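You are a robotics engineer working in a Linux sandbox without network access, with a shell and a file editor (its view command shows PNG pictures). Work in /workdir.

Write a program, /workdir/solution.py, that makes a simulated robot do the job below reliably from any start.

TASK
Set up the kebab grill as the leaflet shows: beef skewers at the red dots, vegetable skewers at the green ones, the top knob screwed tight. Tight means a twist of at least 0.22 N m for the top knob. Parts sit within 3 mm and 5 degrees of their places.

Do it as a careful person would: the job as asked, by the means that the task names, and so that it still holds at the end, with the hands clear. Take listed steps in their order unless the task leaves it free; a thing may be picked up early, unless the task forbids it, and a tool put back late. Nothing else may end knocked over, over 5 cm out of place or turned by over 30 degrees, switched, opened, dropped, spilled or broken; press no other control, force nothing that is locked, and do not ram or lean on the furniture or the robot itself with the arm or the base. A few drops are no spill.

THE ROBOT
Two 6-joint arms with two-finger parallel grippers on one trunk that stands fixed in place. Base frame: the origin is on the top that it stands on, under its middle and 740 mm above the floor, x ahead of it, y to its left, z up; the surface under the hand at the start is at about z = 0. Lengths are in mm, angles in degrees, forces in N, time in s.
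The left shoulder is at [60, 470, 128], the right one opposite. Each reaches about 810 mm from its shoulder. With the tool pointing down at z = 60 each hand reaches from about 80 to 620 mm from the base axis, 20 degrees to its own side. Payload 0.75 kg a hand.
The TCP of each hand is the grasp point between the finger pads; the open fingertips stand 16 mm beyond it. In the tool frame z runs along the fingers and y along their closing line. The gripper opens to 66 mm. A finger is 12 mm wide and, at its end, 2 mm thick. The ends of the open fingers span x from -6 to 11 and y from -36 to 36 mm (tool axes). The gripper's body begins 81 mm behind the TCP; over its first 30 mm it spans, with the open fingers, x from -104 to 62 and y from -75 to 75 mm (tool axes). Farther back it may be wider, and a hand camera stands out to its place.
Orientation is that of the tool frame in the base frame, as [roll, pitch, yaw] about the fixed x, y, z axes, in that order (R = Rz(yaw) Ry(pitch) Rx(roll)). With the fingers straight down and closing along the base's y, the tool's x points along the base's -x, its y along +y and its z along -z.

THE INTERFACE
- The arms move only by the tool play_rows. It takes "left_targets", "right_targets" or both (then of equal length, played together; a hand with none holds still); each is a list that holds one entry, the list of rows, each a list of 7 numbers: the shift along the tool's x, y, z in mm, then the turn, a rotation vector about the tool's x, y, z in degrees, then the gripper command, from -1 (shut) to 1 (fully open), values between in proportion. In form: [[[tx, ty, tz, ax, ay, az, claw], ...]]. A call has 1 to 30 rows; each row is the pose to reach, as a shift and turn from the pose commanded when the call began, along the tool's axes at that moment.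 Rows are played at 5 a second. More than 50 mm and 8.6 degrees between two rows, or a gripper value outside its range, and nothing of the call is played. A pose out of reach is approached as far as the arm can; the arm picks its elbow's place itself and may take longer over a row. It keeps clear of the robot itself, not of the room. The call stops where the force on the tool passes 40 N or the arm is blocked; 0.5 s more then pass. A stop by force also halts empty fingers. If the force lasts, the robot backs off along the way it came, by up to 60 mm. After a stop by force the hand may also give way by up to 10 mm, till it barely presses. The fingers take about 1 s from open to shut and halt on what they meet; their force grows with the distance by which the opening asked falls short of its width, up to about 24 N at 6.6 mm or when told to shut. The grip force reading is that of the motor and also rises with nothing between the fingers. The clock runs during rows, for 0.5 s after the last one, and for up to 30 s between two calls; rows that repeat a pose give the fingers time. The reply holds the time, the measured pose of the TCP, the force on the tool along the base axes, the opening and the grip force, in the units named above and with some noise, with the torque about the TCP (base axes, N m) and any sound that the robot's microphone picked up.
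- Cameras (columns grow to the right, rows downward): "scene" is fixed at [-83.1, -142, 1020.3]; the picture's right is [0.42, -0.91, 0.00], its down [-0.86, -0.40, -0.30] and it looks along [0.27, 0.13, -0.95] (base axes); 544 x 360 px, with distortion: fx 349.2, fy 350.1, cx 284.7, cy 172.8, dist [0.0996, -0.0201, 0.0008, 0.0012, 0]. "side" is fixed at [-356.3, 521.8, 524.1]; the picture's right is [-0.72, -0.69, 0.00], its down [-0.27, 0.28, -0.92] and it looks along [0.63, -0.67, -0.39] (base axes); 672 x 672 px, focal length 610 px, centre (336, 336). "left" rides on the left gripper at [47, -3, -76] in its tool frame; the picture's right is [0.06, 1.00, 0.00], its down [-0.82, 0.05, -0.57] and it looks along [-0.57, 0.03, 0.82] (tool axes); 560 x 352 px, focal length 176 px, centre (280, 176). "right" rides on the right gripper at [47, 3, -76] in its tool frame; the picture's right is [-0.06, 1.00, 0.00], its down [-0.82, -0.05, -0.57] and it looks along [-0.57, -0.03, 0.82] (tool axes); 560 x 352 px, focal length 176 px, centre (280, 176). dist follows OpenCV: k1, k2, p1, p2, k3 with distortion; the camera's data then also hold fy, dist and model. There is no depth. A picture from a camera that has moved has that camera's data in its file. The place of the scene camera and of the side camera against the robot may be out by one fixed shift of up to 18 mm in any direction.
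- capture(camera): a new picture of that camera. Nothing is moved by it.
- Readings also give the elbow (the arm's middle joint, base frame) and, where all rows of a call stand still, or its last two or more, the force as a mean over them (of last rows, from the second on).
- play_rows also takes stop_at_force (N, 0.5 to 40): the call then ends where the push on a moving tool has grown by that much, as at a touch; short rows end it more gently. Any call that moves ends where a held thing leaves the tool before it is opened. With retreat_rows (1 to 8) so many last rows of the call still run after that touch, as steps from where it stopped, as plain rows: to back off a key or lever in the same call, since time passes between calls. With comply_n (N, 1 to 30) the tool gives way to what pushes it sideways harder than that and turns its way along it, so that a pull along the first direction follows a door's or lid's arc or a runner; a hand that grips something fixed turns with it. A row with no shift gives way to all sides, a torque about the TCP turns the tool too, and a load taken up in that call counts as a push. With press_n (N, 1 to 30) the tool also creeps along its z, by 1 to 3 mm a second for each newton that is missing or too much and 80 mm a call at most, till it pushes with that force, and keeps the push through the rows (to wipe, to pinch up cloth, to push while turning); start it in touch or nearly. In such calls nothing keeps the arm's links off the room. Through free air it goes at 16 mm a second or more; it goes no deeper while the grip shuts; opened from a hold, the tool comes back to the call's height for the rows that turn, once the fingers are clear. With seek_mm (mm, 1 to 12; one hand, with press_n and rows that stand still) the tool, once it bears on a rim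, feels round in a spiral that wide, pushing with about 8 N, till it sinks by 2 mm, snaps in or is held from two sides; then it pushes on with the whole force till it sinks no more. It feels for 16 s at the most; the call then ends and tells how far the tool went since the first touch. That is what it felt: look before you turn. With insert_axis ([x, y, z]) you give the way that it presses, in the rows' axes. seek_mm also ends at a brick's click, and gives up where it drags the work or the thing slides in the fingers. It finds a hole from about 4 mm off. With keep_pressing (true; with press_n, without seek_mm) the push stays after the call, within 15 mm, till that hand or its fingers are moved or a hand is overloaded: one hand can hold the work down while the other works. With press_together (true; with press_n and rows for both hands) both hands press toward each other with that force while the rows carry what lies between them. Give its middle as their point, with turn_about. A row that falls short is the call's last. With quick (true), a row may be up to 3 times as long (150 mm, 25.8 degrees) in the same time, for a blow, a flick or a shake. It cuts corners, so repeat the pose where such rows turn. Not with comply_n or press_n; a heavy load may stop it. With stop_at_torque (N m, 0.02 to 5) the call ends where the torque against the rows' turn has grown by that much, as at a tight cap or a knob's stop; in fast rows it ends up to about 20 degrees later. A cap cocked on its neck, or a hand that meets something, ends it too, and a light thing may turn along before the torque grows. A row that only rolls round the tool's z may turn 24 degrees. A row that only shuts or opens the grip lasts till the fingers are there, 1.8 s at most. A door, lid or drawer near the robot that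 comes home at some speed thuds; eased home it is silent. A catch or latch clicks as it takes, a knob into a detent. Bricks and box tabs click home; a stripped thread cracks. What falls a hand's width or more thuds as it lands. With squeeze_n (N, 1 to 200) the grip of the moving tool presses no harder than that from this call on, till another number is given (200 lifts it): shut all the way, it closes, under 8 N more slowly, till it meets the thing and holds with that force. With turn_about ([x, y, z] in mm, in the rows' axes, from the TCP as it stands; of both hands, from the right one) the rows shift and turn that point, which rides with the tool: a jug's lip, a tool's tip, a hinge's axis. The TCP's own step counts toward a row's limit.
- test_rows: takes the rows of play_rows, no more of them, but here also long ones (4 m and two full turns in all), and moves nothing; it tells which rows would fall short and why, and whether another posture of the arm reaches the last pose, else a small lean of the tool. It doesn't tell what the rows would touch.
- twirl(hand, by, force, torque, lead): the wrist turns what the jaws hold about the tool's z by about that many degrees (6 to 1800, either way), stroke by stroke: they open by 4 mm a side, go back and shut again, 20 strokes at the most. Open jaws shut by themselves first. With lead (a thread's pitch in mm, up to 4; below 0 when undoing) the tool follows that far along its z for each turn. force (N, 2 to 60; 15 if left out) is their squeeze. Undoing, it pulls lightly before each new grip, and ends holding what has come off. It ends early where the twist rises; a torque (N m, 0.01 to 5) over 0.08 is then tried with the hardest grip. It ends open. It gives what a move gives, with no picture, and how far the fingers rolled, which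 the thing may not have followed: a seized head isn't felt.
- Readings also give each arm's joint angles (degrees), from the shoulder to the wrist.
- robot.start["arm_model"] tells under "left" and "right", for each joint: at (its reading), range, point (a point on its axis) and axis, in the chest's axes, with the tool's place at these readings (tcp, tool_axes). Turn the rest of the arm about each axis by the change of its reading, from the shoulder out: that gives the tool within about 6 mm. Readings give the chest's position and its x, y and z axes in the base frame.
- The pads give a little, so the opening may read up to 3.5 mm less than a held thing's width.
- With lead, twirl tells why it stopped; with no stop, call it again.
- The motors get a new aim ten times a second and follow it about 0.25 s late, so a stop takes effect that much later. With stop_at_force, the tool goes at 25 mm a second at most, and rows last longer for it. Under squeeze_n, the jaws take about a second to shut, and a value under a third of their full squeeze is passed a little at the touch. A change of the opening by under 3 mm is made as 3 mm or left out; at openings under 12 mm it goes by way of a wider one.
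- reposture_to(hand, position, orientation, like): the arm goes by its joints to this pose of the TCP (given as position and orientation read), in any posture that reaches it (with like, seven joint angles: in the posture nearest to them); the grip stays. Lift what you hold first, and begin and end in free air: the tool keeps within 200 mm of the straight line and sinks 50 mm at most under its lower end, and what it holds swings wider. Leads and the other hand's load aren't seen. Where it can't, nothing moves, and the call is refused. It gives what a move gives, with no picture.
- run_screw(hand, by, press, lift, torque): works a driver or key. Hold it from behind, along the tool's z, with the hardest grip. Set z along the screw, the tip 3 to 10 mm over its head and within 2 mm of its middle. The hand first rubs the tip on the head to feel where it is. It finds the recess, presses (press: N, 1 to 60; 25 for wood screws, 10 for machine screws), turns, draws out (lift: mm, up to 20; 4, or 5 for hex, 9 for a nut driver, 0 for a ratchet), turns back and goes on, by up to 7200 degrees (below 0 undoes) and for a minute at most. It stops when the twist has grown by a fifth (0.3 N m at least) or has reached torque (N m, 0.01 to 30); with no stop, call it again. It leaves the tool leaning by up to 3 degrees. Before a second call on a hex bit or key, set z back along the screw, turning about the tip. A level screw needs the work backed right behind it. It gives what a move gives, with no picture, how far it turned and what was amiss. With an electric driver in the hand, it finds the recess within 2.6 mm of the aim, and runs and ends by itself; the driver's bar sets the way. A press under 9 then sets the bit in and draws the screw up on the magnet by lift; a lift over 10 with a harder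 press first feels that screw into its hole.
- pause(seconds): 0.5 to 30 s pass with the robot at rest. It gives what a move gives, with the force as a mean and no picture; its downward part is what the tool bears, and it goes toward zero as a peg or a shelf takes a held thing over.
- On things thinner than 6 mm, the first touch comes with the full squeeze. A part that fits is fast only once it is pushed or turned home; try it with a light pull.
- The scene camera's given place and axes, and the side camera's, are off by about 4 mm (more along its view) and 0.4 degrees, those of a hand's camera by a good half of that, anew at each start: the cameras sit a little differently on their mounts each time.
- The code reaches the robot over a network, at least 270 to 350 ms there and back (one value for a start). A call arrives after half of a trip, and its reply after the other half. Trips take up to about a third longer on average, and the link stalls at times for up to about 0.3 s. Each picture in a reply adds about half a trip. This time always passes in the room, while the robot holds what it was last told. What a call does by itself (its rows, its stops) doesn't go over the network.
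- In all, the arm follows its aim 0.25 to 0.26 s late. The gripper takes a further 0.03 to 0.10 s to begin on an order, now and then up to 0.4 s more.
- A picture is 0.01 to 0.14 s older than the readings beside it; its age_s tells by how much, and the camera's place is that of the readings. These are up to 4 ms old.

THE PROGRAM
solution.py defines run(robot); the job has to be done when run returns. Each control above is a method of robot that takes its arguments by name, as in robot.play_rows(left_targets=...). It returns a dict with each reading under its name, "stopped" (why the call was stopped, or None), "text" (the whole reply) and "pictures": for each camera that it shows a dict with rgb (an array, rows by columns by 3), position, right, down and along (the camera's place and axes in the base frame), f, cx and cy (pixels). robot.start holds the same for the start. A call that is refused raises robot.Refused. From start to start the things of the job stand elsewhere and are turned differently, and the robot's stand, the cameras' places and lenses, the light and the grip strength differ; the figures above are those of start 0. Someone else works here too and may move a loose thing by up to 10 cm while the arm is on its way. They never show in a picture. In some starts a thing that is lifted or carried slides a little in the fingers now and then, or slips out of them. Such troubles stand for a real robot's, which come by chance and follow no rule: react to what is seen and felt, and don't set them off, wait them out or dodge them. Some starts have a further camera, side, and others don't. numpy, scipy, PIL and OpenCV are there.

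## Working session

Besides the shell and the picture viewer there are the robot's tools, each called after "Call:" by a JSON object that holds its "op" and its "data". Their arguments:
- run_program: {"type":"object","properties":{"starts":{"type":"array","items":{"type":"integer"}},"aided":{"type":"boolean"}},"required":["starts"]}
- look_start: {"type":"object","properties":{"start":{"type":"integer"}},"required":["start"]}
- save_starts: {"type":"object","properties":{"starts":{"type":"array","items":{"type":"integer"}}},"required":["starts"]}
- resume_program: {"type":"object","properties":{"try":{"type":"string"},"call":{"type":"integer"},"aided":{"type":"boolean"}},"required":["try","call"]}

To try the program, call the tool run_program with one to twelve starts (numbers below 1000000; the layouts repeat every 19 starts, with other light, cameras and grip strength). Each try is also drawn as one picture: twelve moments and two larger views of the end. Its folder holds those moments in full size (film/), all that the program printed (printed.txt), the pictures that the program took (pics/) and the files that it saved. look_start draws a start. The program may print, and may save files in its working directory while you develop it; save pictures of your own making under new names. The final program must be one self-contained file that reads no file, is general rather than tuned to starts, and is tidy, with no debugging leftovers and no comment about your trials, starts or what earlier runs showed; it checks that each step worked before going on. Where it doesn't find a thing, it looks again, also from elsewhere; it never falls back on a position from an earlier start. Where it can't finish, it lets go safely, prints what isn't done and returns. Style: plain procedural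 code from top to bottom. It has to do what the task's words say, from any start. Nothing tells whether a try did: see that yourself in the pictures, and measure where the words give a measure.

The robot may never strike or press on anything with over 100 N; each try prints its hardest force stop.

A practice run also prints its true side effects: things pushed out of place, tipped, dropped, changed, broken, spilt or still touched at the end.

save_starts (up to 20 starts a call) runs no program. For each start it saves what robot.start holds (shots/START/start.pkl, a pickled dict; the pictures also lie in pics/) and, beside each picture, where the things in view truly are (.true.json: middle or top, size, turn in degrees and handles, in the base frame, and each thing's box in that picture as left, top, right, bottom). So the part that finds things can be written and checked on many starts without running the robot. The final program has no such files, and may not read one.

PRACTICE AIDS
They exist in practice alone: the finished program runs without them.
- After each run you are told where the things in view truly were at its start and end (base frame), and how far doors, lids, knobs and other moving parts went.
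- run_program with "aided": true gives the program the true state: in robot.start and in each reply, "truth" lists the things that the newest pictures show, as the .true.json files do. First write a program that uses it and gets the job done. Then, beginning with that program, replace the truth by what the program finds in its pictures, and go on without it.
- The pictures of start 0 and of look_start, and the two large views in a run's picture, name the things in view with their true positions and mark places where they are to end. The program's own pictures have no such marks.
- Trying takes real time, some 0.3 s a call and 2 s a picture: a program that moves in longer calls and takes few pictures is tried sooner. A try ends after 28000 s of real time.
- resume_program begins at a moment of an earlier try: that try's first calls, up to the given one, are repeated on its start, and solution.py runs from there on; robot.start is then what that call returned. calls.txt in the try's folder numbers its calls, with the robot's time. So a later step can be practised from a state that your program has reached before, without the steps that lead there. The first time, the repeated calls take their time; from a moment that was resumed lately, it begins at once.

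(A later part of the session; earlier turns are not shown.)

```bash
cd /workdir && ls && wc -l src/*.py && cat src/a_kin.py src/b_plan.py
```

```text
fake.py
lib.py
mk.sh
pics
runs
shots
solution.py
src
start0
t1.py
t10.py
t11.py
t12.py
t13.py
t14.py
t15.py
t16.py
t17.py
t18.py
t19.py
t2.py
t20.py
t21.py
t22.py
t23.py
t24.py
t25.py
t26.py
t27.py
t28.py
t29.py
t3.py
t30.py
t31.py
t4.py
t5.py
t6.py
t7.py
t8.py
t9.py
v.py
view
views003.pkl
views003b.pkl
  113 src/a_kin.py
  149 src/b_plan.py
  159 src/c_see.py
  198 src/d_move.py
  117 src/e_cal.py
   33 src/exp2.py
   46 src/exp_common.py
  122 src/f_parts.py
  200 src/g_survey.py
  336 src/h_work.py
  112 src/kin.py
   47 src/vis0.py
   65 src/x_cal.py
   46 src/x_data.py
   36 src/x_dev.py
   32 src/y_exp1.py
    9 src/y_full.py
 1820 total
import numpy as np
import cv2
from scipy import ndimage
from scipy.optimize import least_squares
from scipy.spatial.transform import Rotation

# ---------------------------------------------------------------- geometry and kinematics

HANDS = ("left", "right")
OTHER = {"left": "right", "right": "left"}
SHOULDER = {"left": np.array([60.0, 470.0, 128.0]), "right": np.array([60.0, -470.0, 128.0])}
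UPPER, BEND, FORE, TOOL = 305.85, np.radians(11.227), 300.0, 199.7
JOINT_LOW = np.radians([-168, -85, 27, -168, 14, -170.0])
JOINT_HIGH = np.radians([168, 66, 143, 168, 121, 170.0])
UP = np.array([0.0, 0.0, 1.0])
rad, deg, norm = np.radians, np.degrees, np.linalg.norm


def turn(axis, a):
    """Rotations by the angles a about coordinate axis 0, 1 or 2."""
    a = np.asarray(a, float)
    i, j = (axis + 1) % 3, (axis + 2) % 3
    R = np.zeros(a.shape + (3, 3))
    R[..., axis, axis] = 1
    R[..., i, i] = R[..., j, j] = np.cos(a)
    R[..., j, i] = np.sin(a)
    R[..., i, j] = -np.sin(a)
    return R


def frame(p=(0, 0, 0), R=np.eye(3)):
    p = np.asarray(p, float)
    T = np.zeros(np.broadcast_shapes(p.shape[:-1], R.shape[:-2]) + (4, 4))
    T[..., :3, :3], T[..., :3, 3], T[..., 3, 3] = R, p, 1
    return T


def inv(T):
    return np.linalg.inv(T)


def apply(T, P):
    return np.asarray(P, float) @ np.swapaxes(T[..., :3, :3], -1, -2) + (T[:3, 3] if T.ndim == 2 else T[:, None, :3, 3])


def rotvec(R):
    return Rotation.from_matrix(R).as_rotvec()


def nudge(x):
    """Frame from a shift and a rotation vector."""
    return frame(x[:3], cv2.Rodrigues(np.array(x[3:6], float))[0])


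def wrap(a, period=2 * np.pi):
    return (a + period / 2) % period - period / 2


def unit(v):
    return v / np.maximum(norm(v, axis=-1, keepdims=True), 1e-9)


def polar(r, a, z=0.0):
    return np.stack(np.broadcast_arrays(r * np.cos(a), r * np.sin(a), z), -1).astype(float)


def bearing(v):
    return np.arctan2(v[..., 1], v[..., 0])


def chain(h, q):
    """Elbow and wrist places and the rotations of upper arm, forearm, wrist and tool."""
    q = np.asarray(q, float)
    R1 = turn(2, q[..., 0]) @ turn(1, q[..., 1])
    R2 = R1 @ turn(1, q[..., 2]) @ turn(2, q[..., 3])
    R3 = R2 @ turn(1, q[..., 4])
    elbow = SHOULDER[h] + UPPER * (R1 @ np.array([np.sin(BEND), 0, np.cos(BEND)]))
    return elbow, elbow + FORE * R2[..., 2], R1, R2, R3, R3 @ turn(2, q[..., 5])


def fk(h, q):
    _, wrist, _, _, _, R = chain(h, q)
    return frame(wrist + TOOL * R[..., 2], R)


def ik(h, T):
    """Elbow-up joint angles for tool poses; out of reach the elbow comes out straight."""
    w = T[..., :3, 3] - TOOL * T[..., :3, 2] - SHOULDER[h]
    c = np.clip(((w * w).sum(-1) - UPPER ** 2 - FORE ** 2) / (2 * UPPER * FORE), -1, 1)
    e = np.arccos(c)
    s = np.arctan2(np.hypot(w[..., 0], w[..., 1]), w[..., 2]) - np.arctan2(FORE * np.sin(e), UPPER + FORE * c)
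    M = np.swapaxes(turn(2, bearing(w)) @ turn(1, s + e), -1, -2) @ T[..., :3, :3]
    return np.stack([bearing(w), s - BEND, e + BEND, np.arctan2(M[..., 1, 2], M[..., 0, 2]),
                     np.arccos(np.clip(M[..., 2, 2], -1, 1)), np.arctan2(M[..., 2, 1], -M[..., 2, 0])], -1)


def jacobian(h, q, point=None):
    elbow, wrist, R1, R2, R3, R = chain(h, q)
    point = wrist + TOOL * R[:, 2] if point is None else point
    axes = np.array([UP, R1[:, 1], R1[:, 1], R2[:, 2], R2[:, 1], R3[:, 2]])
    at = np.array([SHOULDER[h], SHOULDER[h], elbow, wrist, wrist, wrist])
    return np.vstack([np.cross(axes, point - at).T, axes.T])


def tool_axes(azimuth, tilt, roll=0.0):
    """Tool pointing down with its tip swung toward the azimuth; at roll 0 its camera hangs underneath."""
    return turn(2, azimuth) @ turn(1, np.pi - np.asarray(tilt)) @ turn(2, roll)


def read_pose(reply, h):
    return frame(reply[h + "_position"], Rotation.from_euler("xyz", reply[h + "_orientation"], degrees=True).as_matrix())


# ---------------------------------------------------------------- clearance and path planning

arms = {h: {} for h in HANDS}
posts = {}      # name -> upright cylinders as rows of x, y, radius, foot, top
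slabs = {}      # name -> (frame, half sizes) of a box
dice = np.random.default_rng(0)

BODY = np.array([[x, y, -86, 16] for x in (-10, 10) for y in np.linspace(-61, 61, 8)]
                + [[53, 0, -82, 11], [35, 0, -86, 6], [24, 0, -97, 9], [-14, 0, -117, 30], [-26, 0, -96, 16],
                   [0, 0, -160, 42], [0, 0, -200, 42], [-55, 0, -124, 16]]
                + [[x, y, z, 19] for x, z in ((-80, -122), (-96, -113)) for y in (-10, 10)], float)
LEVERS = np.array([500, 500, 400, 150, 220, 100.0])


def hand_balls(opening):
    """Balls (x, y, z, radius) that fill the fingers and the gripper, in the tool frame."""
    rows = []
    for z in (15, 11, 6, 0, -8, -17, -28, -40, -50, -64):
        grow = min(16 - z, 62) * 24 / 62
        r = 1 + grow / 2
        wide = max((6 + grow if z > -60 else 22) - r, 0)
        rows += [[x, s * (opening / 2 + r), z, r] for x in (-wide, 0, wide) for s in (-1, 1)]
    return np.vstack([rows, BODY])


def arm_balls(h, q, balls):
    """Centres and radii of the balls of the hand and the two links, for rows of joint angles."""
    elbow, wrist, _, _, _, R = chain(h, q)
    hand = apply(frame(wrist + TOOL * R[..., 2], R), balls[:, :3])
    t = np.linspace(0, 1, 8)[None, :-1, None]
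    fore = elbow[:, None] + t * (wrist - elbow)[:, None]
    upper = elbow[:, None] + t[:, 1:6] * (SHOULDER[h] - elbow)[:, None]
    return np.concatenate([hand, fore, upper], 1), np.r_[balls[:, 3], 55, 48, 32, 30, 30, 38, 42, np.full(5, 48)]


def gap_to_posts(C, radii, rows):
    dr = np.hypot(C[..., 0, None] - rows[:, 0], C[..., 1, None] - rows[:, 1]) - rows[:, 2]
    dz = np.maximum(rows[:, 3] - C[..., 2, None], C[..., 2, None] - rows[:, 4])
    d = np.hypot(np.maximum(dr, 0), np.maximum(dz, 0)) + np.minimum(np.maximum(dr, dz), 0)
    return (d.min(-1) - radii).min(-1)


def clearance(h, q, balls=None, skip=(), floor=0.0):
    """Least gap between the arm with its load and all else, for rows of joint angles; -99 outside the joints' ranges."""
    q = np.atleast_2d(q)
    gap = np.full(len(q), -99.0)
    ok = ((q - arms[h]["offset"] >= JOINT_LOW) & (q - arms[h]["offset"] <= JOINT_HIGH)).all(1)
    if not ok.any():
        return gap
    if balls is None:
        balls = np.vstack([hand_balls(arms[h]["opening"]), arms[h]["load"]])
    C, radii = arm_balls(h, q[ok], balls)
    C = C.astype(np.float32)
    n = len(balls)
    least = (C[..., 2] - radii).min(1) - floor
    rows = np.array([r for name, group in posts.items() if name not in skip for r in group], np.float32)
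    least = np.minimum(least, gap_to_posts(C, radii, rows))
    least = np.minimum(least, gap_to_posts(C[:, :n], radii[:n], np.array(
        [[*SHOULDER[h][:2], 108, 0, 20], [*SHOULDER[h][:2], 70, 0, 175]], np.float32)))
    for name, (T, half) in slabs.items():
        if name not in skip:
            d = np.abs((C - T[:3, 3].astype(np.float32)) @ T[:3, :3].astype(np.float32)) - half
            least = np.minimum(least, (norm(np.maximum(d, 0), axis=-1) + np.minimum(d.max(-1), 0) - radii).min(1))
    big = np.flatnonzero(radii[:n] > 8)
    own = norm(C[:, big, None] - C[:, None, [n + 1, n + 2, n + 3, n + 4, n + 7, n + 8, n + 9, n + 10]], axis=-1)
    least = np.minimum(least, 5 * (own - radii[big, None] - 30).min((1, 2)))
    mate = OTHER[h]
    if mate not in skip:
        D, sizes = arm_balls(mate, arms[mate]["q"][None], np.vstack([hand_balls(arms[mate]["opening"]), arms[mate]["load"]]))
        D, sizes = D[0, sizes > 4].astype(np.float32), sizes[sizes > 4]
        square = (C * C).sum(-1)[..., None] + (D * D).sum(-1) - 2 * C @ D.T
        least = np.minimum(least, ((np.sqrt(np.maximum(square, 0)) - sizes).min(-1) - radii).min(1) - 15)
    gap[ok] = least
    return gap


def find_path(h, start, goal, joints_of, weights, low, high, margin=20.0):
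    """Joint angles along a clear path between two configurations, or None."""
    ends = np.array([start, goal])
    slack = np.minimum(clearance(h, joints_of(ends)), margin) - 1.5

    def between(a, b, step=12.0):
        return np.linspace(a, b, int(norm((b - a) * weights) / step) + 2)

    def clear(a, b):
        c = between(a, b)
        q = joints_of(c)
        if np.abs(np.diff(q, axis=0)).max() > 0.5:
            return False
        need = np.minimum((slack + 0.15 * norm((c[:, None] - ends) * weights, axis=-1)).min(1), margin)
        return all((clearance(h, q[k::4]) >= need[k::4]).all() for k in (2, 0, 1, 3) if k < len(q))

    route = [start, goal] if clear(start, goal) else None
    trees = [[(start, -1)], [(goal, -1)]]
    for n in range(0 if route else 500):
        tree, mate = trees[n % 2], trees[1 - n % 2]
        aim = dice.uniform(low, high)
        if n % 3:
            aim = np.clip(ends[0] + dice.uniform() * (ends[1] - ends[0]) + dice.normal(0, 130, len(aim)) / weights, low, high)
        i = int(np.argmin([norm((c - aim) * weights) for c, _ in tree]))
        aim = tree[i][0] + (aim - tree[i][0]) * min(1, dice.uniform(50, 220) / norm((aim - tree[i][0]) * weights))
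        if not clear(tree[i][0], aim):
            continue
        tree.append((aim, i))
        j = int(np.argmin([norm((c - aim) * weights) for c, _ in mate]))
        if clear(aim, mate[j][0]):
            halves = []
            for t, k in ((tree, len(tree) - 1), (mate, j)):
                halves.append([])
                while k >= 0:
                    halves[-1].append(t[k][0])
                    k = t[k][1]
            route = halves[n % 2][::-1] + halves[1 - n % 2]
            break
    if route is None:
        return None
    for _ in range(30 if len(route) > 2 else 0):
        i, j = sorted(dice.choice(len(route) - 1, 2, replace=False))
        a = route[i] + dice.uniform() * (route[i + 1] - route[i])
        b = route[j] + dice.uniform() * (route[j + 1] - route[j])
        if clear(a, b):
            route = route[:i + 1] + [a, b] + route[j + 1:]
    return joints_of(np.vstack([start] + [between(a, b, 5.0)[1:] for a, b in zip(route, route[1:])]))


def free_path(h, q, margin=20.0):
    return find_path(h, arms[h]["q"], q, lambda c: c, LEVERS, JOINT_LOW, JOINT_HIGH, margin)


def level_path(h, T, margin=20.0):
    """A path on which the tool turns about the vertical alone, so that its load stays upright."""
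    now = fk(h, arms[h]["q"])
    spin = T[:3, :3] @ now[:3, :3].T
    angle = np.arctan2(spin[1, 0] - spin[0, 1], spin[0, 0] + spin[1, 1])
    lean = rotvec(turn(2, -angle) @ spin)
    for total in (angle, angle - np.sign(angle) * 2 * np.pi):
        start, goal = np.r_[now[:3, 3], 0, 0], np.r_[T[:3, 3], total, 1]

        def joints_of(c):
            return ik(h, frame(c[:, :3], turn(2, c[:, 3]) @ Rotation.from_rotvec(c[:, 4:] * lean).as_matrix() @ now[:3, :3]))

        low = np.r_[np.minimum(start, goal)[:3] - [200, 200, 20], min(total, 0) - 1, 0]
        high = np.r_[np.maximum(start, goal)[:3] + [200, 200, 220], max(total, 0) + 1, 1]
        path = find_path(h, start, goal, joints_of, np.array([1, 1, 1, 170, 1 + 200 * norm(lean)]), low, high, margin)
        if path is not None:
            return path
    return None
```

```bash
cd /workdir && cat src/c_see.py src/d_move.py src/e_cal.py
```

```text
# ---------------------------------------------------------------- pictures and edge fitting

RED, LIGHT, COOL = np.array([1.0, -1, 0]), np.array([0.3, 0.4, 0.3]), np.array([-1.0, 0, 1])


def make_view(picture):
    u, _, vt = np.linalg.svd(np.array([picture["right"], picture["down"], picture["along"]], float).T)
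    rgb = np.asarray(picture["rgb"], np.float32)
    return {"rgb": rgb, "T": frame(picture["position"], u @ vt), "dist": picture.get("dist"),
            "f": np.array([picture["f"], picture.get("fy", picture["f"])]),
            "c": np.array([picture["cx"], picture["cy"]]) - 0.5, "open": np.ones(rgb.shape[:2], np.float32)}


def project(view, P, T=None):
    T = view["T"] if T is None else T
    C = (np.asarray(P, float) - T[:3, 3]) @ T[:3, :3]
    n = np.clip(C[..., :2] / np.maximum(C[..., 2:], 1e-3), -30, 30)
    if view["dist"] is not None:
        k1, k2, p1, p2, k3 = view["dist"]
        x, y = n[..., 0], n[..., 1]
        r = np.minimum(x * x + y * y, 1.9)
        g = 1 + r * (k1 + r * (k2 + r * k3))
        n = np.stack([x * g + 2 * p1 * x * y + p2 * (r + 2 * x * x), y * g + p1 * (r + 2 * y * y) + 2 * p2 * x * y], -1)
    return n * view["f"] + view["c"]


def sample(image, uv):
    flat = uv.reshape(-1, 2).astype(np.float32)
    padded = np.concatenate([flat, np.zeros((1024 - len(flat) % 1024, 2), np.float32)]).reshape(-1, 1024, 2)
    values = cv2.remap(image, padded, None, cv2.INTER_LINEAR, borderMode=cv2.BORDER_CONSTANT)
    return values.reshape((-1,) + image.shape[2:])[:len(flat)].reshape(uv.shape[:-1] + image.shape[2:])


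def cover(view, P, grow=2, T=None):
    """Marks what lies behind the convex hull of the points as unseen."""
    hull = cv2.convexHull(np.round(project(view, P, T)).astype(np.int32))
    cv2.fillConvexPoly(view["open"], hull, 0)
    cv2.polylines(view["open"], [hull], True, 0, 2 * grow + 1)


def cover_fingers(view, mount, opening):
    for s in (-1, 1):
        rings = [[[x, s * (opening / 2 + y), z] for x in (-w, w) for y in (0, t)]
                 for z, w, t in ((16, 6, 2), (-46, 30, 26), (-66, 22, 26))]
        cover(view, rings[0] + rings[1], 4, mount)
        cover(view, rings[1] + rings[2], 8, mount)


def unblocked(eye, P, rows):
    """Whether the sight lines to the points miss the upright cylinders."""
    rows = np.asarray(rows, float).reshape(-1, 5)
    d, o = (P - eye)[:, None], eye[:2] - rows[:, :2]
    a, b = (d[..., :2] ** 2).sum(-1) + 1e-9, (d[..., :2] * o).sum(-1)
    square = b * b - a * ((o * o).sum(-1) - rows[:, 2] ** 2)
    root, dz = np.sqrt(np.maximum(square, 0)), np.where(np.abs(d[..., 2]) < 1e-6, 1e-6, d[..., 2])
    t0, t1 = (rows[:, 3] - eye[2]) / dz, (rows[:, 4] - eye[2]) / dz
    enter = np.maximum(np.maximum((-b - root) / a, np.minimum(t0, t1)), 0)
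    leave = np.minimum(np.minimum((-b + root) / a, np.maximum(t0, t1)), 1)
    return ~((square > 0) & ((leave - enter) * norm(d, axis=-1) > 1.5)).any(1)


def ring(r, z, n, colour=None, at=(0, 0), side=0, eye=None):
    """Edge points of a level circle as rows of place, tangent, outward direction and the colour that falls outward."""
    a = (np.arange(n) + 0.5) * 2 * np.pi / n
    rows = np.hstack([polar(r, a, z) + [at[0], at[1], 0], polar(1, a + np.pi / 2), polar(1, a),
                      np.tile(np.zeros(3) if colour is None else colour, (n, 1))])
    return rows[side * ((eye - rows[:, :3]) * rows[:, 6:9]).sum(1) > 0] if side else rows


def flanks(r, z0, z1, n, eye, colour=None, at=(0, 0)):
    """Edge points on the two outlines of an upright cylinder, as seen from the eye."""
    d = eye[:2] - at
    a = np.repeat(bearing(d) + np.array([-1, 1]) * np.arccos(min(r / norm(d), 1)), n)
    return np.hstack([polar(r, a, np.tile(np.linspace(z0, z1, n), 2)) + [at[0], at[1], 0], np.tile(UP, (2 * n, 1)), polar(1, a),
                      np.tile(np.zeros(3) if colour is None else colour, (2 * n, 1))])


def edge_profiles(view, T, edges, reach):
    """Picture places, outward normals and edge strength along these normals; T is the camera in the edges' frame."""
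    uv, ahead, outside = project(view, edges[:, :3] + 0.2 * np.stack([0 * edges[:, :3], edges[:, 3:6], edges[:, 6:9]]), T)
    along = unit(ahead - uv)
    normal = along[:, ::-1] * [1, -1]
    normal *= np.where(((outside - uv) * normal).sum(1) < 0, -1, 1)[:, None]
    steps = np.arange(-reach - 1, reach + 1.1, 0.5)
    line = uv[:, None] + steps[:, None] * normal[:, None]
    profile = sum(sample(view["rgb"], line + k * along[:, None]) for k in (-0.8, 0, 0.8)) / 3
    fall = profile[:, :-2] - profile[:, 2:]
    strength = np.where(edges[:, 9:].any(1)[:, None], (fall * edges[:, None, 9:]).sum(-1), norm(fall, axis=-1) / 1.7)
    return uv, normal, strength * (ndimage.minimum_filter1d(sample(view["open"], line), 5)[:, 1:-1] > 0.99)


def find_edges(view, T, edges, reach, least=3.0):
    """The edges that were found, where they are in the picture, their normals and weights."""
    uv, normal, strength = edge_profiles(view, T, edges, reach)
    steps = np.arange(-reach - 0.5, reach + 0.6, 0.5)
    mid, low, high = strength[:, 1:-1], strength[:, :-2], strength[:, 2:]
    peaks = np.where((mid >= low) & (mid > high) & (low != 0) & (high != 0), mid, 0)
    k = np.argmax(peaks * np.exp(-0.5 * (steps[1:-1] / (0.7 * reach)) ** 2), 1)
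    i = np.arange(len(k))
    offset = steps[1:-1][k] + 0.25 * (low - high)[i, k] / np.minimum((low + high - 2 * mid)[i, k], -1e-6)
    good = peaks[i, k] > least
    return edges[good], (uv + offset[:, None] * normal)[good], normal[good], np.minimum(peaks[i, k] / (4 * least), 1)[good]


def fit(shots, x0, spread, reaches=(3, 2, 1.5, 1.5), noise=0.35):
    """Fits x so that model edges meet those of the pictures.

    A shot is a view, a function of x that gives the camera in the model's frame, and a function of that camera
    that gives the edges. Returns x, its information matrix, the share of the edges that agree, and their number."""
    x, spread = np.array(x0, float), np.array(spread, float)
    for reach in reaches:
        found, total = [], 0
        for view, camera, model in shots:
            edges = model(camera(x))
            edges = edges[sample(view["open"], project(view, edges[:, :3], camera(x))) > 0.99]
            total += len(edges)
            if len(edges):
                found.append((view, camera) + find_edges(view, camera(x), edges, reach))
        if sum(len(f[2]) for f in found) < 6:
            return x, np.zeros((len(x), len(x))), 0.0, 0
        weight = np.concatenate([f[5] for f in found])

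        def miss(x):
            return np.concatenate([((project(v, e[:, :3], camera(x)) - uv) * n).sum(1) for v, camera, e, uv, n, _ in found])

        r = miss(x)
        J = np.stack([(miss(x + step) - r) * 100 for step in np.diag(spread / 100)], 1)
        u = np.zeros(len(x))
        for _ in range(6):
            w = weight / (1 + ((r + J @ u) / (0.3 * reach)) ** 2) ** 2 / noise ** 2
            H = (J.T * w) @ J
            u = -np.linalg.solve(H + np.eye(len(x)), J.T @ (w * r) + (x - x0) / spread)
        x = x + u * spread
    agree = int((np.abs(miss(x)) < 0.7).sum())
    return x, H / np.outer(spread, spread), agree / total, agree


def best_shift(view, T, edges, reach):
    """The shift of the picture, in pixels, at which it shows most of the edges, and how well it shows them."""
    edges = edges[sample(view["open"], project(view, edges[:, :3], T)) > 0.99]
    if len(edges) < 6:
        return np.zeros(2), 0.0
    uv, normal, _ = edge_profiles(view, T, edges, 0)
    smooth = cv2.GaussianBlur(view["rgb"], (0, 0), 1.2)
    slope = np.stack([cv2.Sobel(smooth, -1, 1, 0), cv2.Sobel(smooth, -1, 0, 1)], -1) / -8
    slope = np.pad(slope * view["open"][..., None, None], ((reach, reach), (reach, reach), (0, 0), (0, 0)))
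    score = np.zeros((2 * reach + 1, 2 * reach + 1))
    for (u, v), n, colour in zip(np.round(uv).astype(int), normal, edges[:, 9:]):
        fall = slope[v:v + 2 * reach + 1, u:u + 2 * reach + 1] @ n
        s = np.maximum(fall @ colour, 0) if colour.any() else norm(fall, axis=-1) / 1.7
        score += s / (s + 6)
    return np.array(np.unravel_index(np.argmax(score), score.shape))[::-1] - reach, score.max() / len(edges)


def swing(view, T, point, shift):
    """The small turn of the camera that moves the point by that shift in the picture."""
    uv = project(view, point, T)
    a, b = (unit(np.r_[(p - view["c"]) / view["f"], 1]) for p in (uv, uv + shift))
    return np.cross(b, a)
# ---------------------------------------------------------------- moving

bot = {}
FULL = 66.0
PARK = {"left": rad([10, -45, 105, 0, 95, 0]), "right": rad([-10, -45, 105, 0, 95, 0])}
GIVE = rad([0, 0.18, 0.19, 0.85, 0.55, 0])
STICK = rad([0.25, 0.22, 0.42, 0.15, 0.08, 0.25])


def trouble(why):
    raise RuntimeError(why)


def note_reply(reply):
    bot["reply"] = reply
    for h, arm in arms.items():
        arm["q"] = ik(h, read_pose(reply, h)) + arm["offset"]
        arm["T"] = fk(h, arm["q"])
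        arm["opening"] = reply[h + "_opening"]


def call(name, **arguments):
    reply = getattr(bot["robot"], name)(**arguments)
    note_reply(reply)
    return reply


def weight_torques(h, q):
    elbow, wrist, _, _, _, R = chain(h, q)
    masses = ((0.8, 0.35 * SHOULDER[h] + 0.65 * elbow, 2), (0.32, 0.67 * elbow + 0.33 * wrist, 3),
              (0.41, 0.15 * elbow + 0.85 * wrist, 4), (0.67, wrist + 98 * R[:, 2] - 8 * R[:, 0], 6))
    return sum(-0.00981 * m * jacobian(h, q, p)[2] * (np.arange(6) < n) for m, p, n in masses)


def motor_aim(h, q):
    """What the motors must be told for the joints to get to q, against sag and friction."""
    arm = arms[h]
    arm["way"] = np.clip(arm["way"] + (q - arm["goal"]) / rad(0.12), -1, 1)
    arm["goal"] = q
    load = weight_torques(h, q)
    return q - arm["offset"] - GIVE * load + arm["way"] * (STICK + [0, rad(0.065) * abs(load[1]), 0, 0, 0, 0]) + arm["trim"]


def play(h, qs, opening=None, **options):
    """Plays joint angles as rows; the grip goes to the opening, or stays."""
    arm = arms[h]
    arm["grip"] = arm["grip"] if opening is None else float(np.clip(2 * opening / FULL - 1, -1, 1))
    poses = fk(h, np.array([motor_aim(h, q) for q in qs]))
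    steps = inv(arm["told"]) @ poses
    rows = np.c_[steps[:, :3, 3], deg(rotvec(steps[:, :3, :3])), np.full(len(steps), arm["grip"])]
    reply = call("play_rows", **{h + "_targets": [rows.tolist()]}, **options)
    arm["told"] = poses[-1]
    if reply["stopped"]:
        forget_aim(h)
    return reply["stopped"]


def forget_aim(h):
    """After a stop the motors' aim is known only roughly."""
    arm = arms[h]
    arm.update(goal=arm["q"], way=np.zeros(6), trim=np.zeros(6), sure=False)
    arm["told"] = fk(h, motor_aim(h, arm["q"]))


def renew_aim(h):
    """Gives the motors a known aim where the arm stands, which must be in free air."""
    forget_aim(h)
    T = arms[h]["told"]
    call("reposture_to", hand=h, position=T[:3, 3].tolist(),
         orientation=Rotation.from_matrix(T[:3, :3]).as_euler("xyz", degrees=True).tolist())
    arms[h]["sure"] = True


def follow(h, path, pace=1.0, **options):
    """Moves along rows of joint angles, with soft starts and stops; returns why it was stopped, if it was."""
    T = fk(h, path)
    cost = np.maximum.reduce([norm(np.diff(T[:, :3, 3], axis=0), axis=1) / 33, np.abs(np.diff(path, axis=0)).max(1) / rad(8),
                              norm(rotvec(np.swapaxes(T[:-1, :3, :3], 1, 2) @ T[1:, :3, :3]), axis=1) / rad(6.2)])
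    s = np.r_[0, np.cumsum(cost / pace + 1e-9)]
    calls = int(np.ceil(s[-1] / 25))
    for i in range(calls):
        length = s[-1] / calls
        n = int(np.ceil(length)) + (2 if length > 1.5 else 0)
        w = np.minimum(np.minimum(np.arange(n), np.arange(n)[::-1]) + 1, 3)
        t = (i + np.cumsum(w) / w.sum()) * length
        stopped = play(h, np.stack([np.interp(t, s, path[:, j]) for j in range(6)], 1), **options)
        if stopped:
            return stopped
    return None


def line(h, A, B, step=4.0):
    """Joint angles along the straight way between two tool poses."""
    spin = rotvec(B[:3, :3] @ A[:3, :3].T)
    t = np.linspace(0, 1, int(max(norm(B[:3, 3] - A[:3, 3]), 150 * norm(spin)) / step) + 2)[:, None]
    return ik(h, frame(A[:3, 3] + t * (B[:3, 3] - A[:3, 3]), Rotation.from_rotvec(t * spin).as_matrix() @ A[:3, :3]))


def glide(h, T, pace=0.4, **options):
    return follow(h, line(h, fk(h, arms[h]["goal"]), T), pace, **options)


def raised(T, dz):
    return frame([0, 0, dz]) @ T


def miss_at(h, point):
    """How far a point of the tool is from where it was sent."""
    return apply(fk(h, arms[h]["goal"]), point) - apply(arms[h]["T"], point)


def trim_wrist(h, point, gain=0.7):
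    """Has the next rows cancel the level miss of a point of the tool, mostly by the wrist, whose joints stick least."""
    arm = arms[h]
    ease = np.array([0.12, 0.05, 0.05, 1, 1, 0.3])
    J = jacobian(h, arm["q"], apply(arm["T"], point))
    J = np.vstack([J[:2], 0.1 * J[2:3], 25 * J[3:]]) * ease
    arm["trim"] = arm["trim"] + gain * ease * np.linalg.solve(J.T @ J + 400 * np.eye(6), J[:2].T @ miss_at(h, point)[:2])


def settle(h, point=(0, 0, 0), within=1.0, tries=5):
    """Repeats the aim with corrections till a point of the tool is where it was sent."""
    arm = arms[h]
    for _ in range(tries):
        miss, lag = miss_at(h, point), arm["goal"] - arm["q"]
        if norm(miss[:2]) < within and abs(miss[2]) < 1.5 * within + 0.5:
            return True
        if norm(miss) > 12:
            return False
        if norm(miss[:2]) > 3 or abs(miss[2]) > 1.5 * within + 0.5:
            far = np.abs(lag) > rad(0.15)
            arm["way"] = np.where(far, np.sign(lag), arm["way"])
            arm["trim"] = np.clip(arm["trim"] + 0.8 * lag * far, -0.015, 0.015)
        else:
            trim_wrist(h, point)
        if play(h, [arm["goal"]]):
            return False
    return False


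def travel(h, q, margin=20.0, level=False):
    """Moves to the joint angles on a clear path; False if there is none."""
    arm = arms[h]
    if not arm["sure"] or norm(miss_at(h, (0, 0, 0))) > 10:
        renew_aim(h)
    path = level_path(h, fk(h, q), margin) if level else free_path(h, q, margin)
    if path is None:
        return False
    arm["trim"] = np.zeros(6)
    stopped = follow(h, path, 0.7 if len(arm["load"]) else 1.0)
    if stopped:
        trouble("a move was " + str(stopped))
    return True


def set_grip(h, opening, rows=3, **options):
    return play(h, [arms[h]["goal"]] * rows, opening, **options)


def park(h):
    if np.abs(arms[h]["goal"] - PARK[h]).max() > 0.02 and not (travel(h, PARK[h], 25) or travel(h, PARK[h], 10)):
        trouble("the %s arm has no clear way back" % h)


def look(camera):
    """A new picture; that of a hand comes with the hand's pose and with the fingers marked as unseen."""
    view = make_view(bot["robot"].capture(camera=camera)["pictures"][camera])
    if camera in HANDS:
        arm = arms[camera]
        view.update(hand=camera, read=ik(camera, view["T"] @ inv(arm["given mount"])))
        place_view(view)
        cover_fingers(view, arm["mount"], arm["opening"])
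    return view


def place_view(view):
    arm = arms[view["hand"]]
    view["tool"] = fk(view["hand"], view["read"] + arm["offset"])
    view["T"] = view["tool"] @ arm["mount"]


def viewpoints(h, target, eyes, rolls, dip=14.0):
    """Joint angles that put the hand's camera at the eyes, with the target in the open part of the picture."""
    ahead = unit(target - eyes)
    R = turn(2, bearing(ahead)) @ turn(1, np.arccos(ahead[:, 2])) @ turn(2, rolls) @ turn(0, rad(-dip))
    return ik(h, frame(eyes, R) @ inv(arms[h]["mount"]))


def wake(robot):
    bot["robot"] = robot
    for h, arm in arms.items():
        mount = inv(read_pose(robot.start, h)) @ make_view(robot.start["pictures"][h])["T"]
        arm.update({"given mount": mount, "mount": mount, "offset": np.zeros(6), "load": np.zeros((0, 4)), "grip": 1.0})
    note_reply(robot.start)
    for h in HANDS:
        forget_aim(h)


# ---------------------------------------------------------------- the base, and setting the arms right against it

PLATE, RIM, DOTS, PEGS, POST_TOP, STUD_TOP = 45.0, 101.0, 93.9, 60.0, 220.0, 254.0
grill = {"T": np.eye(4), "on": {"post": [[0, 0, 12, 0, POST_TOP]]}}


def base_edges(T, dots=True):
    eye = T[:3, 3]
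    edges = [ring(RIM + 0.2, PLATE, 90, LIGHT, side=1, eye=eye), ring(RIM - 0.3, PLATE, 90, 0.7 * COOL + 0.6 * LIGHT, side=-1, eye=eye)]
    if len(grill["on"]) == 1:
        edges += [flanks(12, 60, 205, 12, eye), ring(12, PLATE, 16, side=1, eye=eye)]
    if dots:
        edges += [ring(5.4, PLATE, 14, RED * (1.5 if k % 2 else -1.5), polar(DOTS, k * np.pi / 3)) for k in range(6)]
    edges = np.vstack(edges)
    return edges[unblocked(eye, edges[:, :3], np.vstack(list(grill["on"].values())) - [0, 0, 0.2, 0, 0])]


def dot_angle(view, T):
    """How far the green dots are turned from the base's x axis."""
    a = rad(np.arange(360))
    uv = project(view, polar(np.array([[DOTS - 2], [DOTS], [DOTS + 2]]), a, PLATE), T)
    seen = sample(view["open"], uv) > 0.99
    red = sample(view["rgb"], uv) @ RED
    red = np.clip((red - np.median(red[seen] if seen.any() else 0)) * seen, -25, 25).sum(0).reshape(3, 120).sum(0)
    return wrap(rad(np.argmax(ndimage.uniform_filter1d(np.roll(red, 60) - red, 6, mode="wrap"))), rad(120))


def sight_base(view, rough):
    """The camera's pose against the base and how sure it is, from one picture; None if the base isn't seen."""
    start, middle, best = inv(grill["T"]) @ view["T"], np.array([0, 0, PLATE]), (0.55, None)
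    spread = [15, 15, 15, 0.08, 0.08, 0.08]
    for roll in rad([0, -4, 4, -8, 8] if rough else [0]):
        T = start
        if rough:
            T = T @ nudge(np.r_[0, 0, 0, roll * unit(apply(inv(T), middle))])
            T = T @ nudge(np.r_[0, 0, 0, swing(view, T, middle, best_shift(view, T, base_edges(T, False), 36)[0])])
            T = T @ nudge(fit([(view, lambda x: T @ nudge(x), lambda C: base_edges(C, False))], np.zeros(6), spread, (8, 6, 4, 3, 2))[0])
            T = frame(R=turn(2, -dot_angle(view, T))) @ T
        x, H, share, _ = fit([(view, lambda x: T @ nudge(x), base_edges)], np.zeros(6), spread)
        if share > best[0]:
            doubt = 2 * np.linalg.inv(H + np.diag(np.power(spread, -2.0))) + np.diag([0.09] * 3 + [2e-6] * 3)
            best = (share, (T @ nudge(x), np.linalg.inv(np.linalg.cholesky(doubt))))
        if share > 0.75:
            break
    return best[1]


def solve_arms(views, guess):
    """Joint offsets, camera mounts and the base's place that fit all sights of the base; returns the misfit of each."""
    spread = np.r_[25, 25, 3, 2.0, np.tile(np.r_[rad([1.5, 0.5, 0.6, 3, 3, 3]), 2, 2, 2, rad([0.25] * 3)], 2)]

    def unpack(u):
        x = u * spread
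        return guess @ nudge(np.r_[x[:3], 0, 0, x[3]]), {
            h: (p[:6], arms[h]["given mount"] @ nudge(p[6:])) for h, p in zip(HANDS, x[4:].reshape(2, 12))}

    def misfit(u):
        B, own = unpack(u)
        E = np.array([inv(B @ v["sight"][0]) @ fk(v["hand"], v["read"] + own[v["hand"]][0]) @ own[v["hand"]][1] for v in views])
        return np.einsum("kij,kj->ki", np.array([v["sight"][1] for v in views]), np.c_[E[:, :3, 3], rotvec(E[:, :3, :3])])

    u = least_squares(lambda u: np.r_[misfit(u).ravel(), u], np.zeros(28), max_nfev=8).x
    u = least_squares(lambda u: np.r_[misfit(u).ravel(), u], u, loss="soft_l1", f_scale=2, max_nfev=12).x
    grill["T"], own = unpack(u)
    for h, (offset, mount) in own.items():
        arms[h]["goal"] = arms[h]["goal"] + offset - arms[h]["offset"]
        arms[h].update(offset=offset, mount=mount)
    for view in views:
        place_view(view)
    return np.sqrt((misfit(u) ** 2).mean(1))


def mark_base(room=0.0):
    rows = np.array([[0, 0, 103, 0, PLATE], [0, 0, 4, 0, STUD_TOP]] + [[*polar(PEGS, k * np.pi / 3)[:2], 4, 0, PLATE + 13] for k in range(6)], float)
    for name, group in [("base", rows), *grill["on"].items()]:
        group = np.array(group, float)
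        posts[name] = np.c_[apply(grill["T"], group[:, :3] * [1, 1, 0])[:, :2], group[:, 2] + room, group[:, 3:] + grill["T"][2, 3]]


def calibrate(count=7):
    """Looks at the base from many sides with both hands, to learn where the hands truly are."""
    views, guess = [], grill["T"]
    for h in HANDS:
        taken = []
        for attempt in range(count + 6):
            sure = len(taken) >= 3
            middle = apply(grill["T"], [0, 0, PLATE + 25])
            eyes = middle + polar(dice.uniform(50, 230, 400), dice.uniform(-np.pi, np.pi, 400), dice.uniform(130 if sure else 230, 330, 400))
            qs = viewpoints(h, middle, eyes, dice.uniform(-np.pi, np.pi, 400))
            qs = qs[clearance(h, qs) > (28 if sure else 36)]
            if not len(qs):
                continue
            novelty = norm((qs[:, None] - np.array(taken or [arms[h]["q"]])) * [2, 1.5, 1.5, 1, 1.5, 0.5], axis=-1).min(1)
            q = qs[np.argmax(novelty) if taken else np.argmin(novelty)]
            if not travel(h, q, 24 if sure else 30):
                continue
            view = look(h)
            view["sight"] = sight_base(view, True)
            if view["sight"] is not None:
                taken.append(q)
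                views.append(view)
                solve_arms(views, guess)
                note_reply(bot["reply"])
                mark_base(0 if len(views) > 2 else 15)
            if len(taken) == count:
                break
        if len(taken) < 4:
            trouble("the %s hand's camera doesn't find the base" % h)
        park(h)
    for view in views:
        view["sight"] = sight_base(view, False) or view["sight"]
    solve_arms(views, guess)
    note_reply(bot["reply"])
    mark_base()
    return views
```

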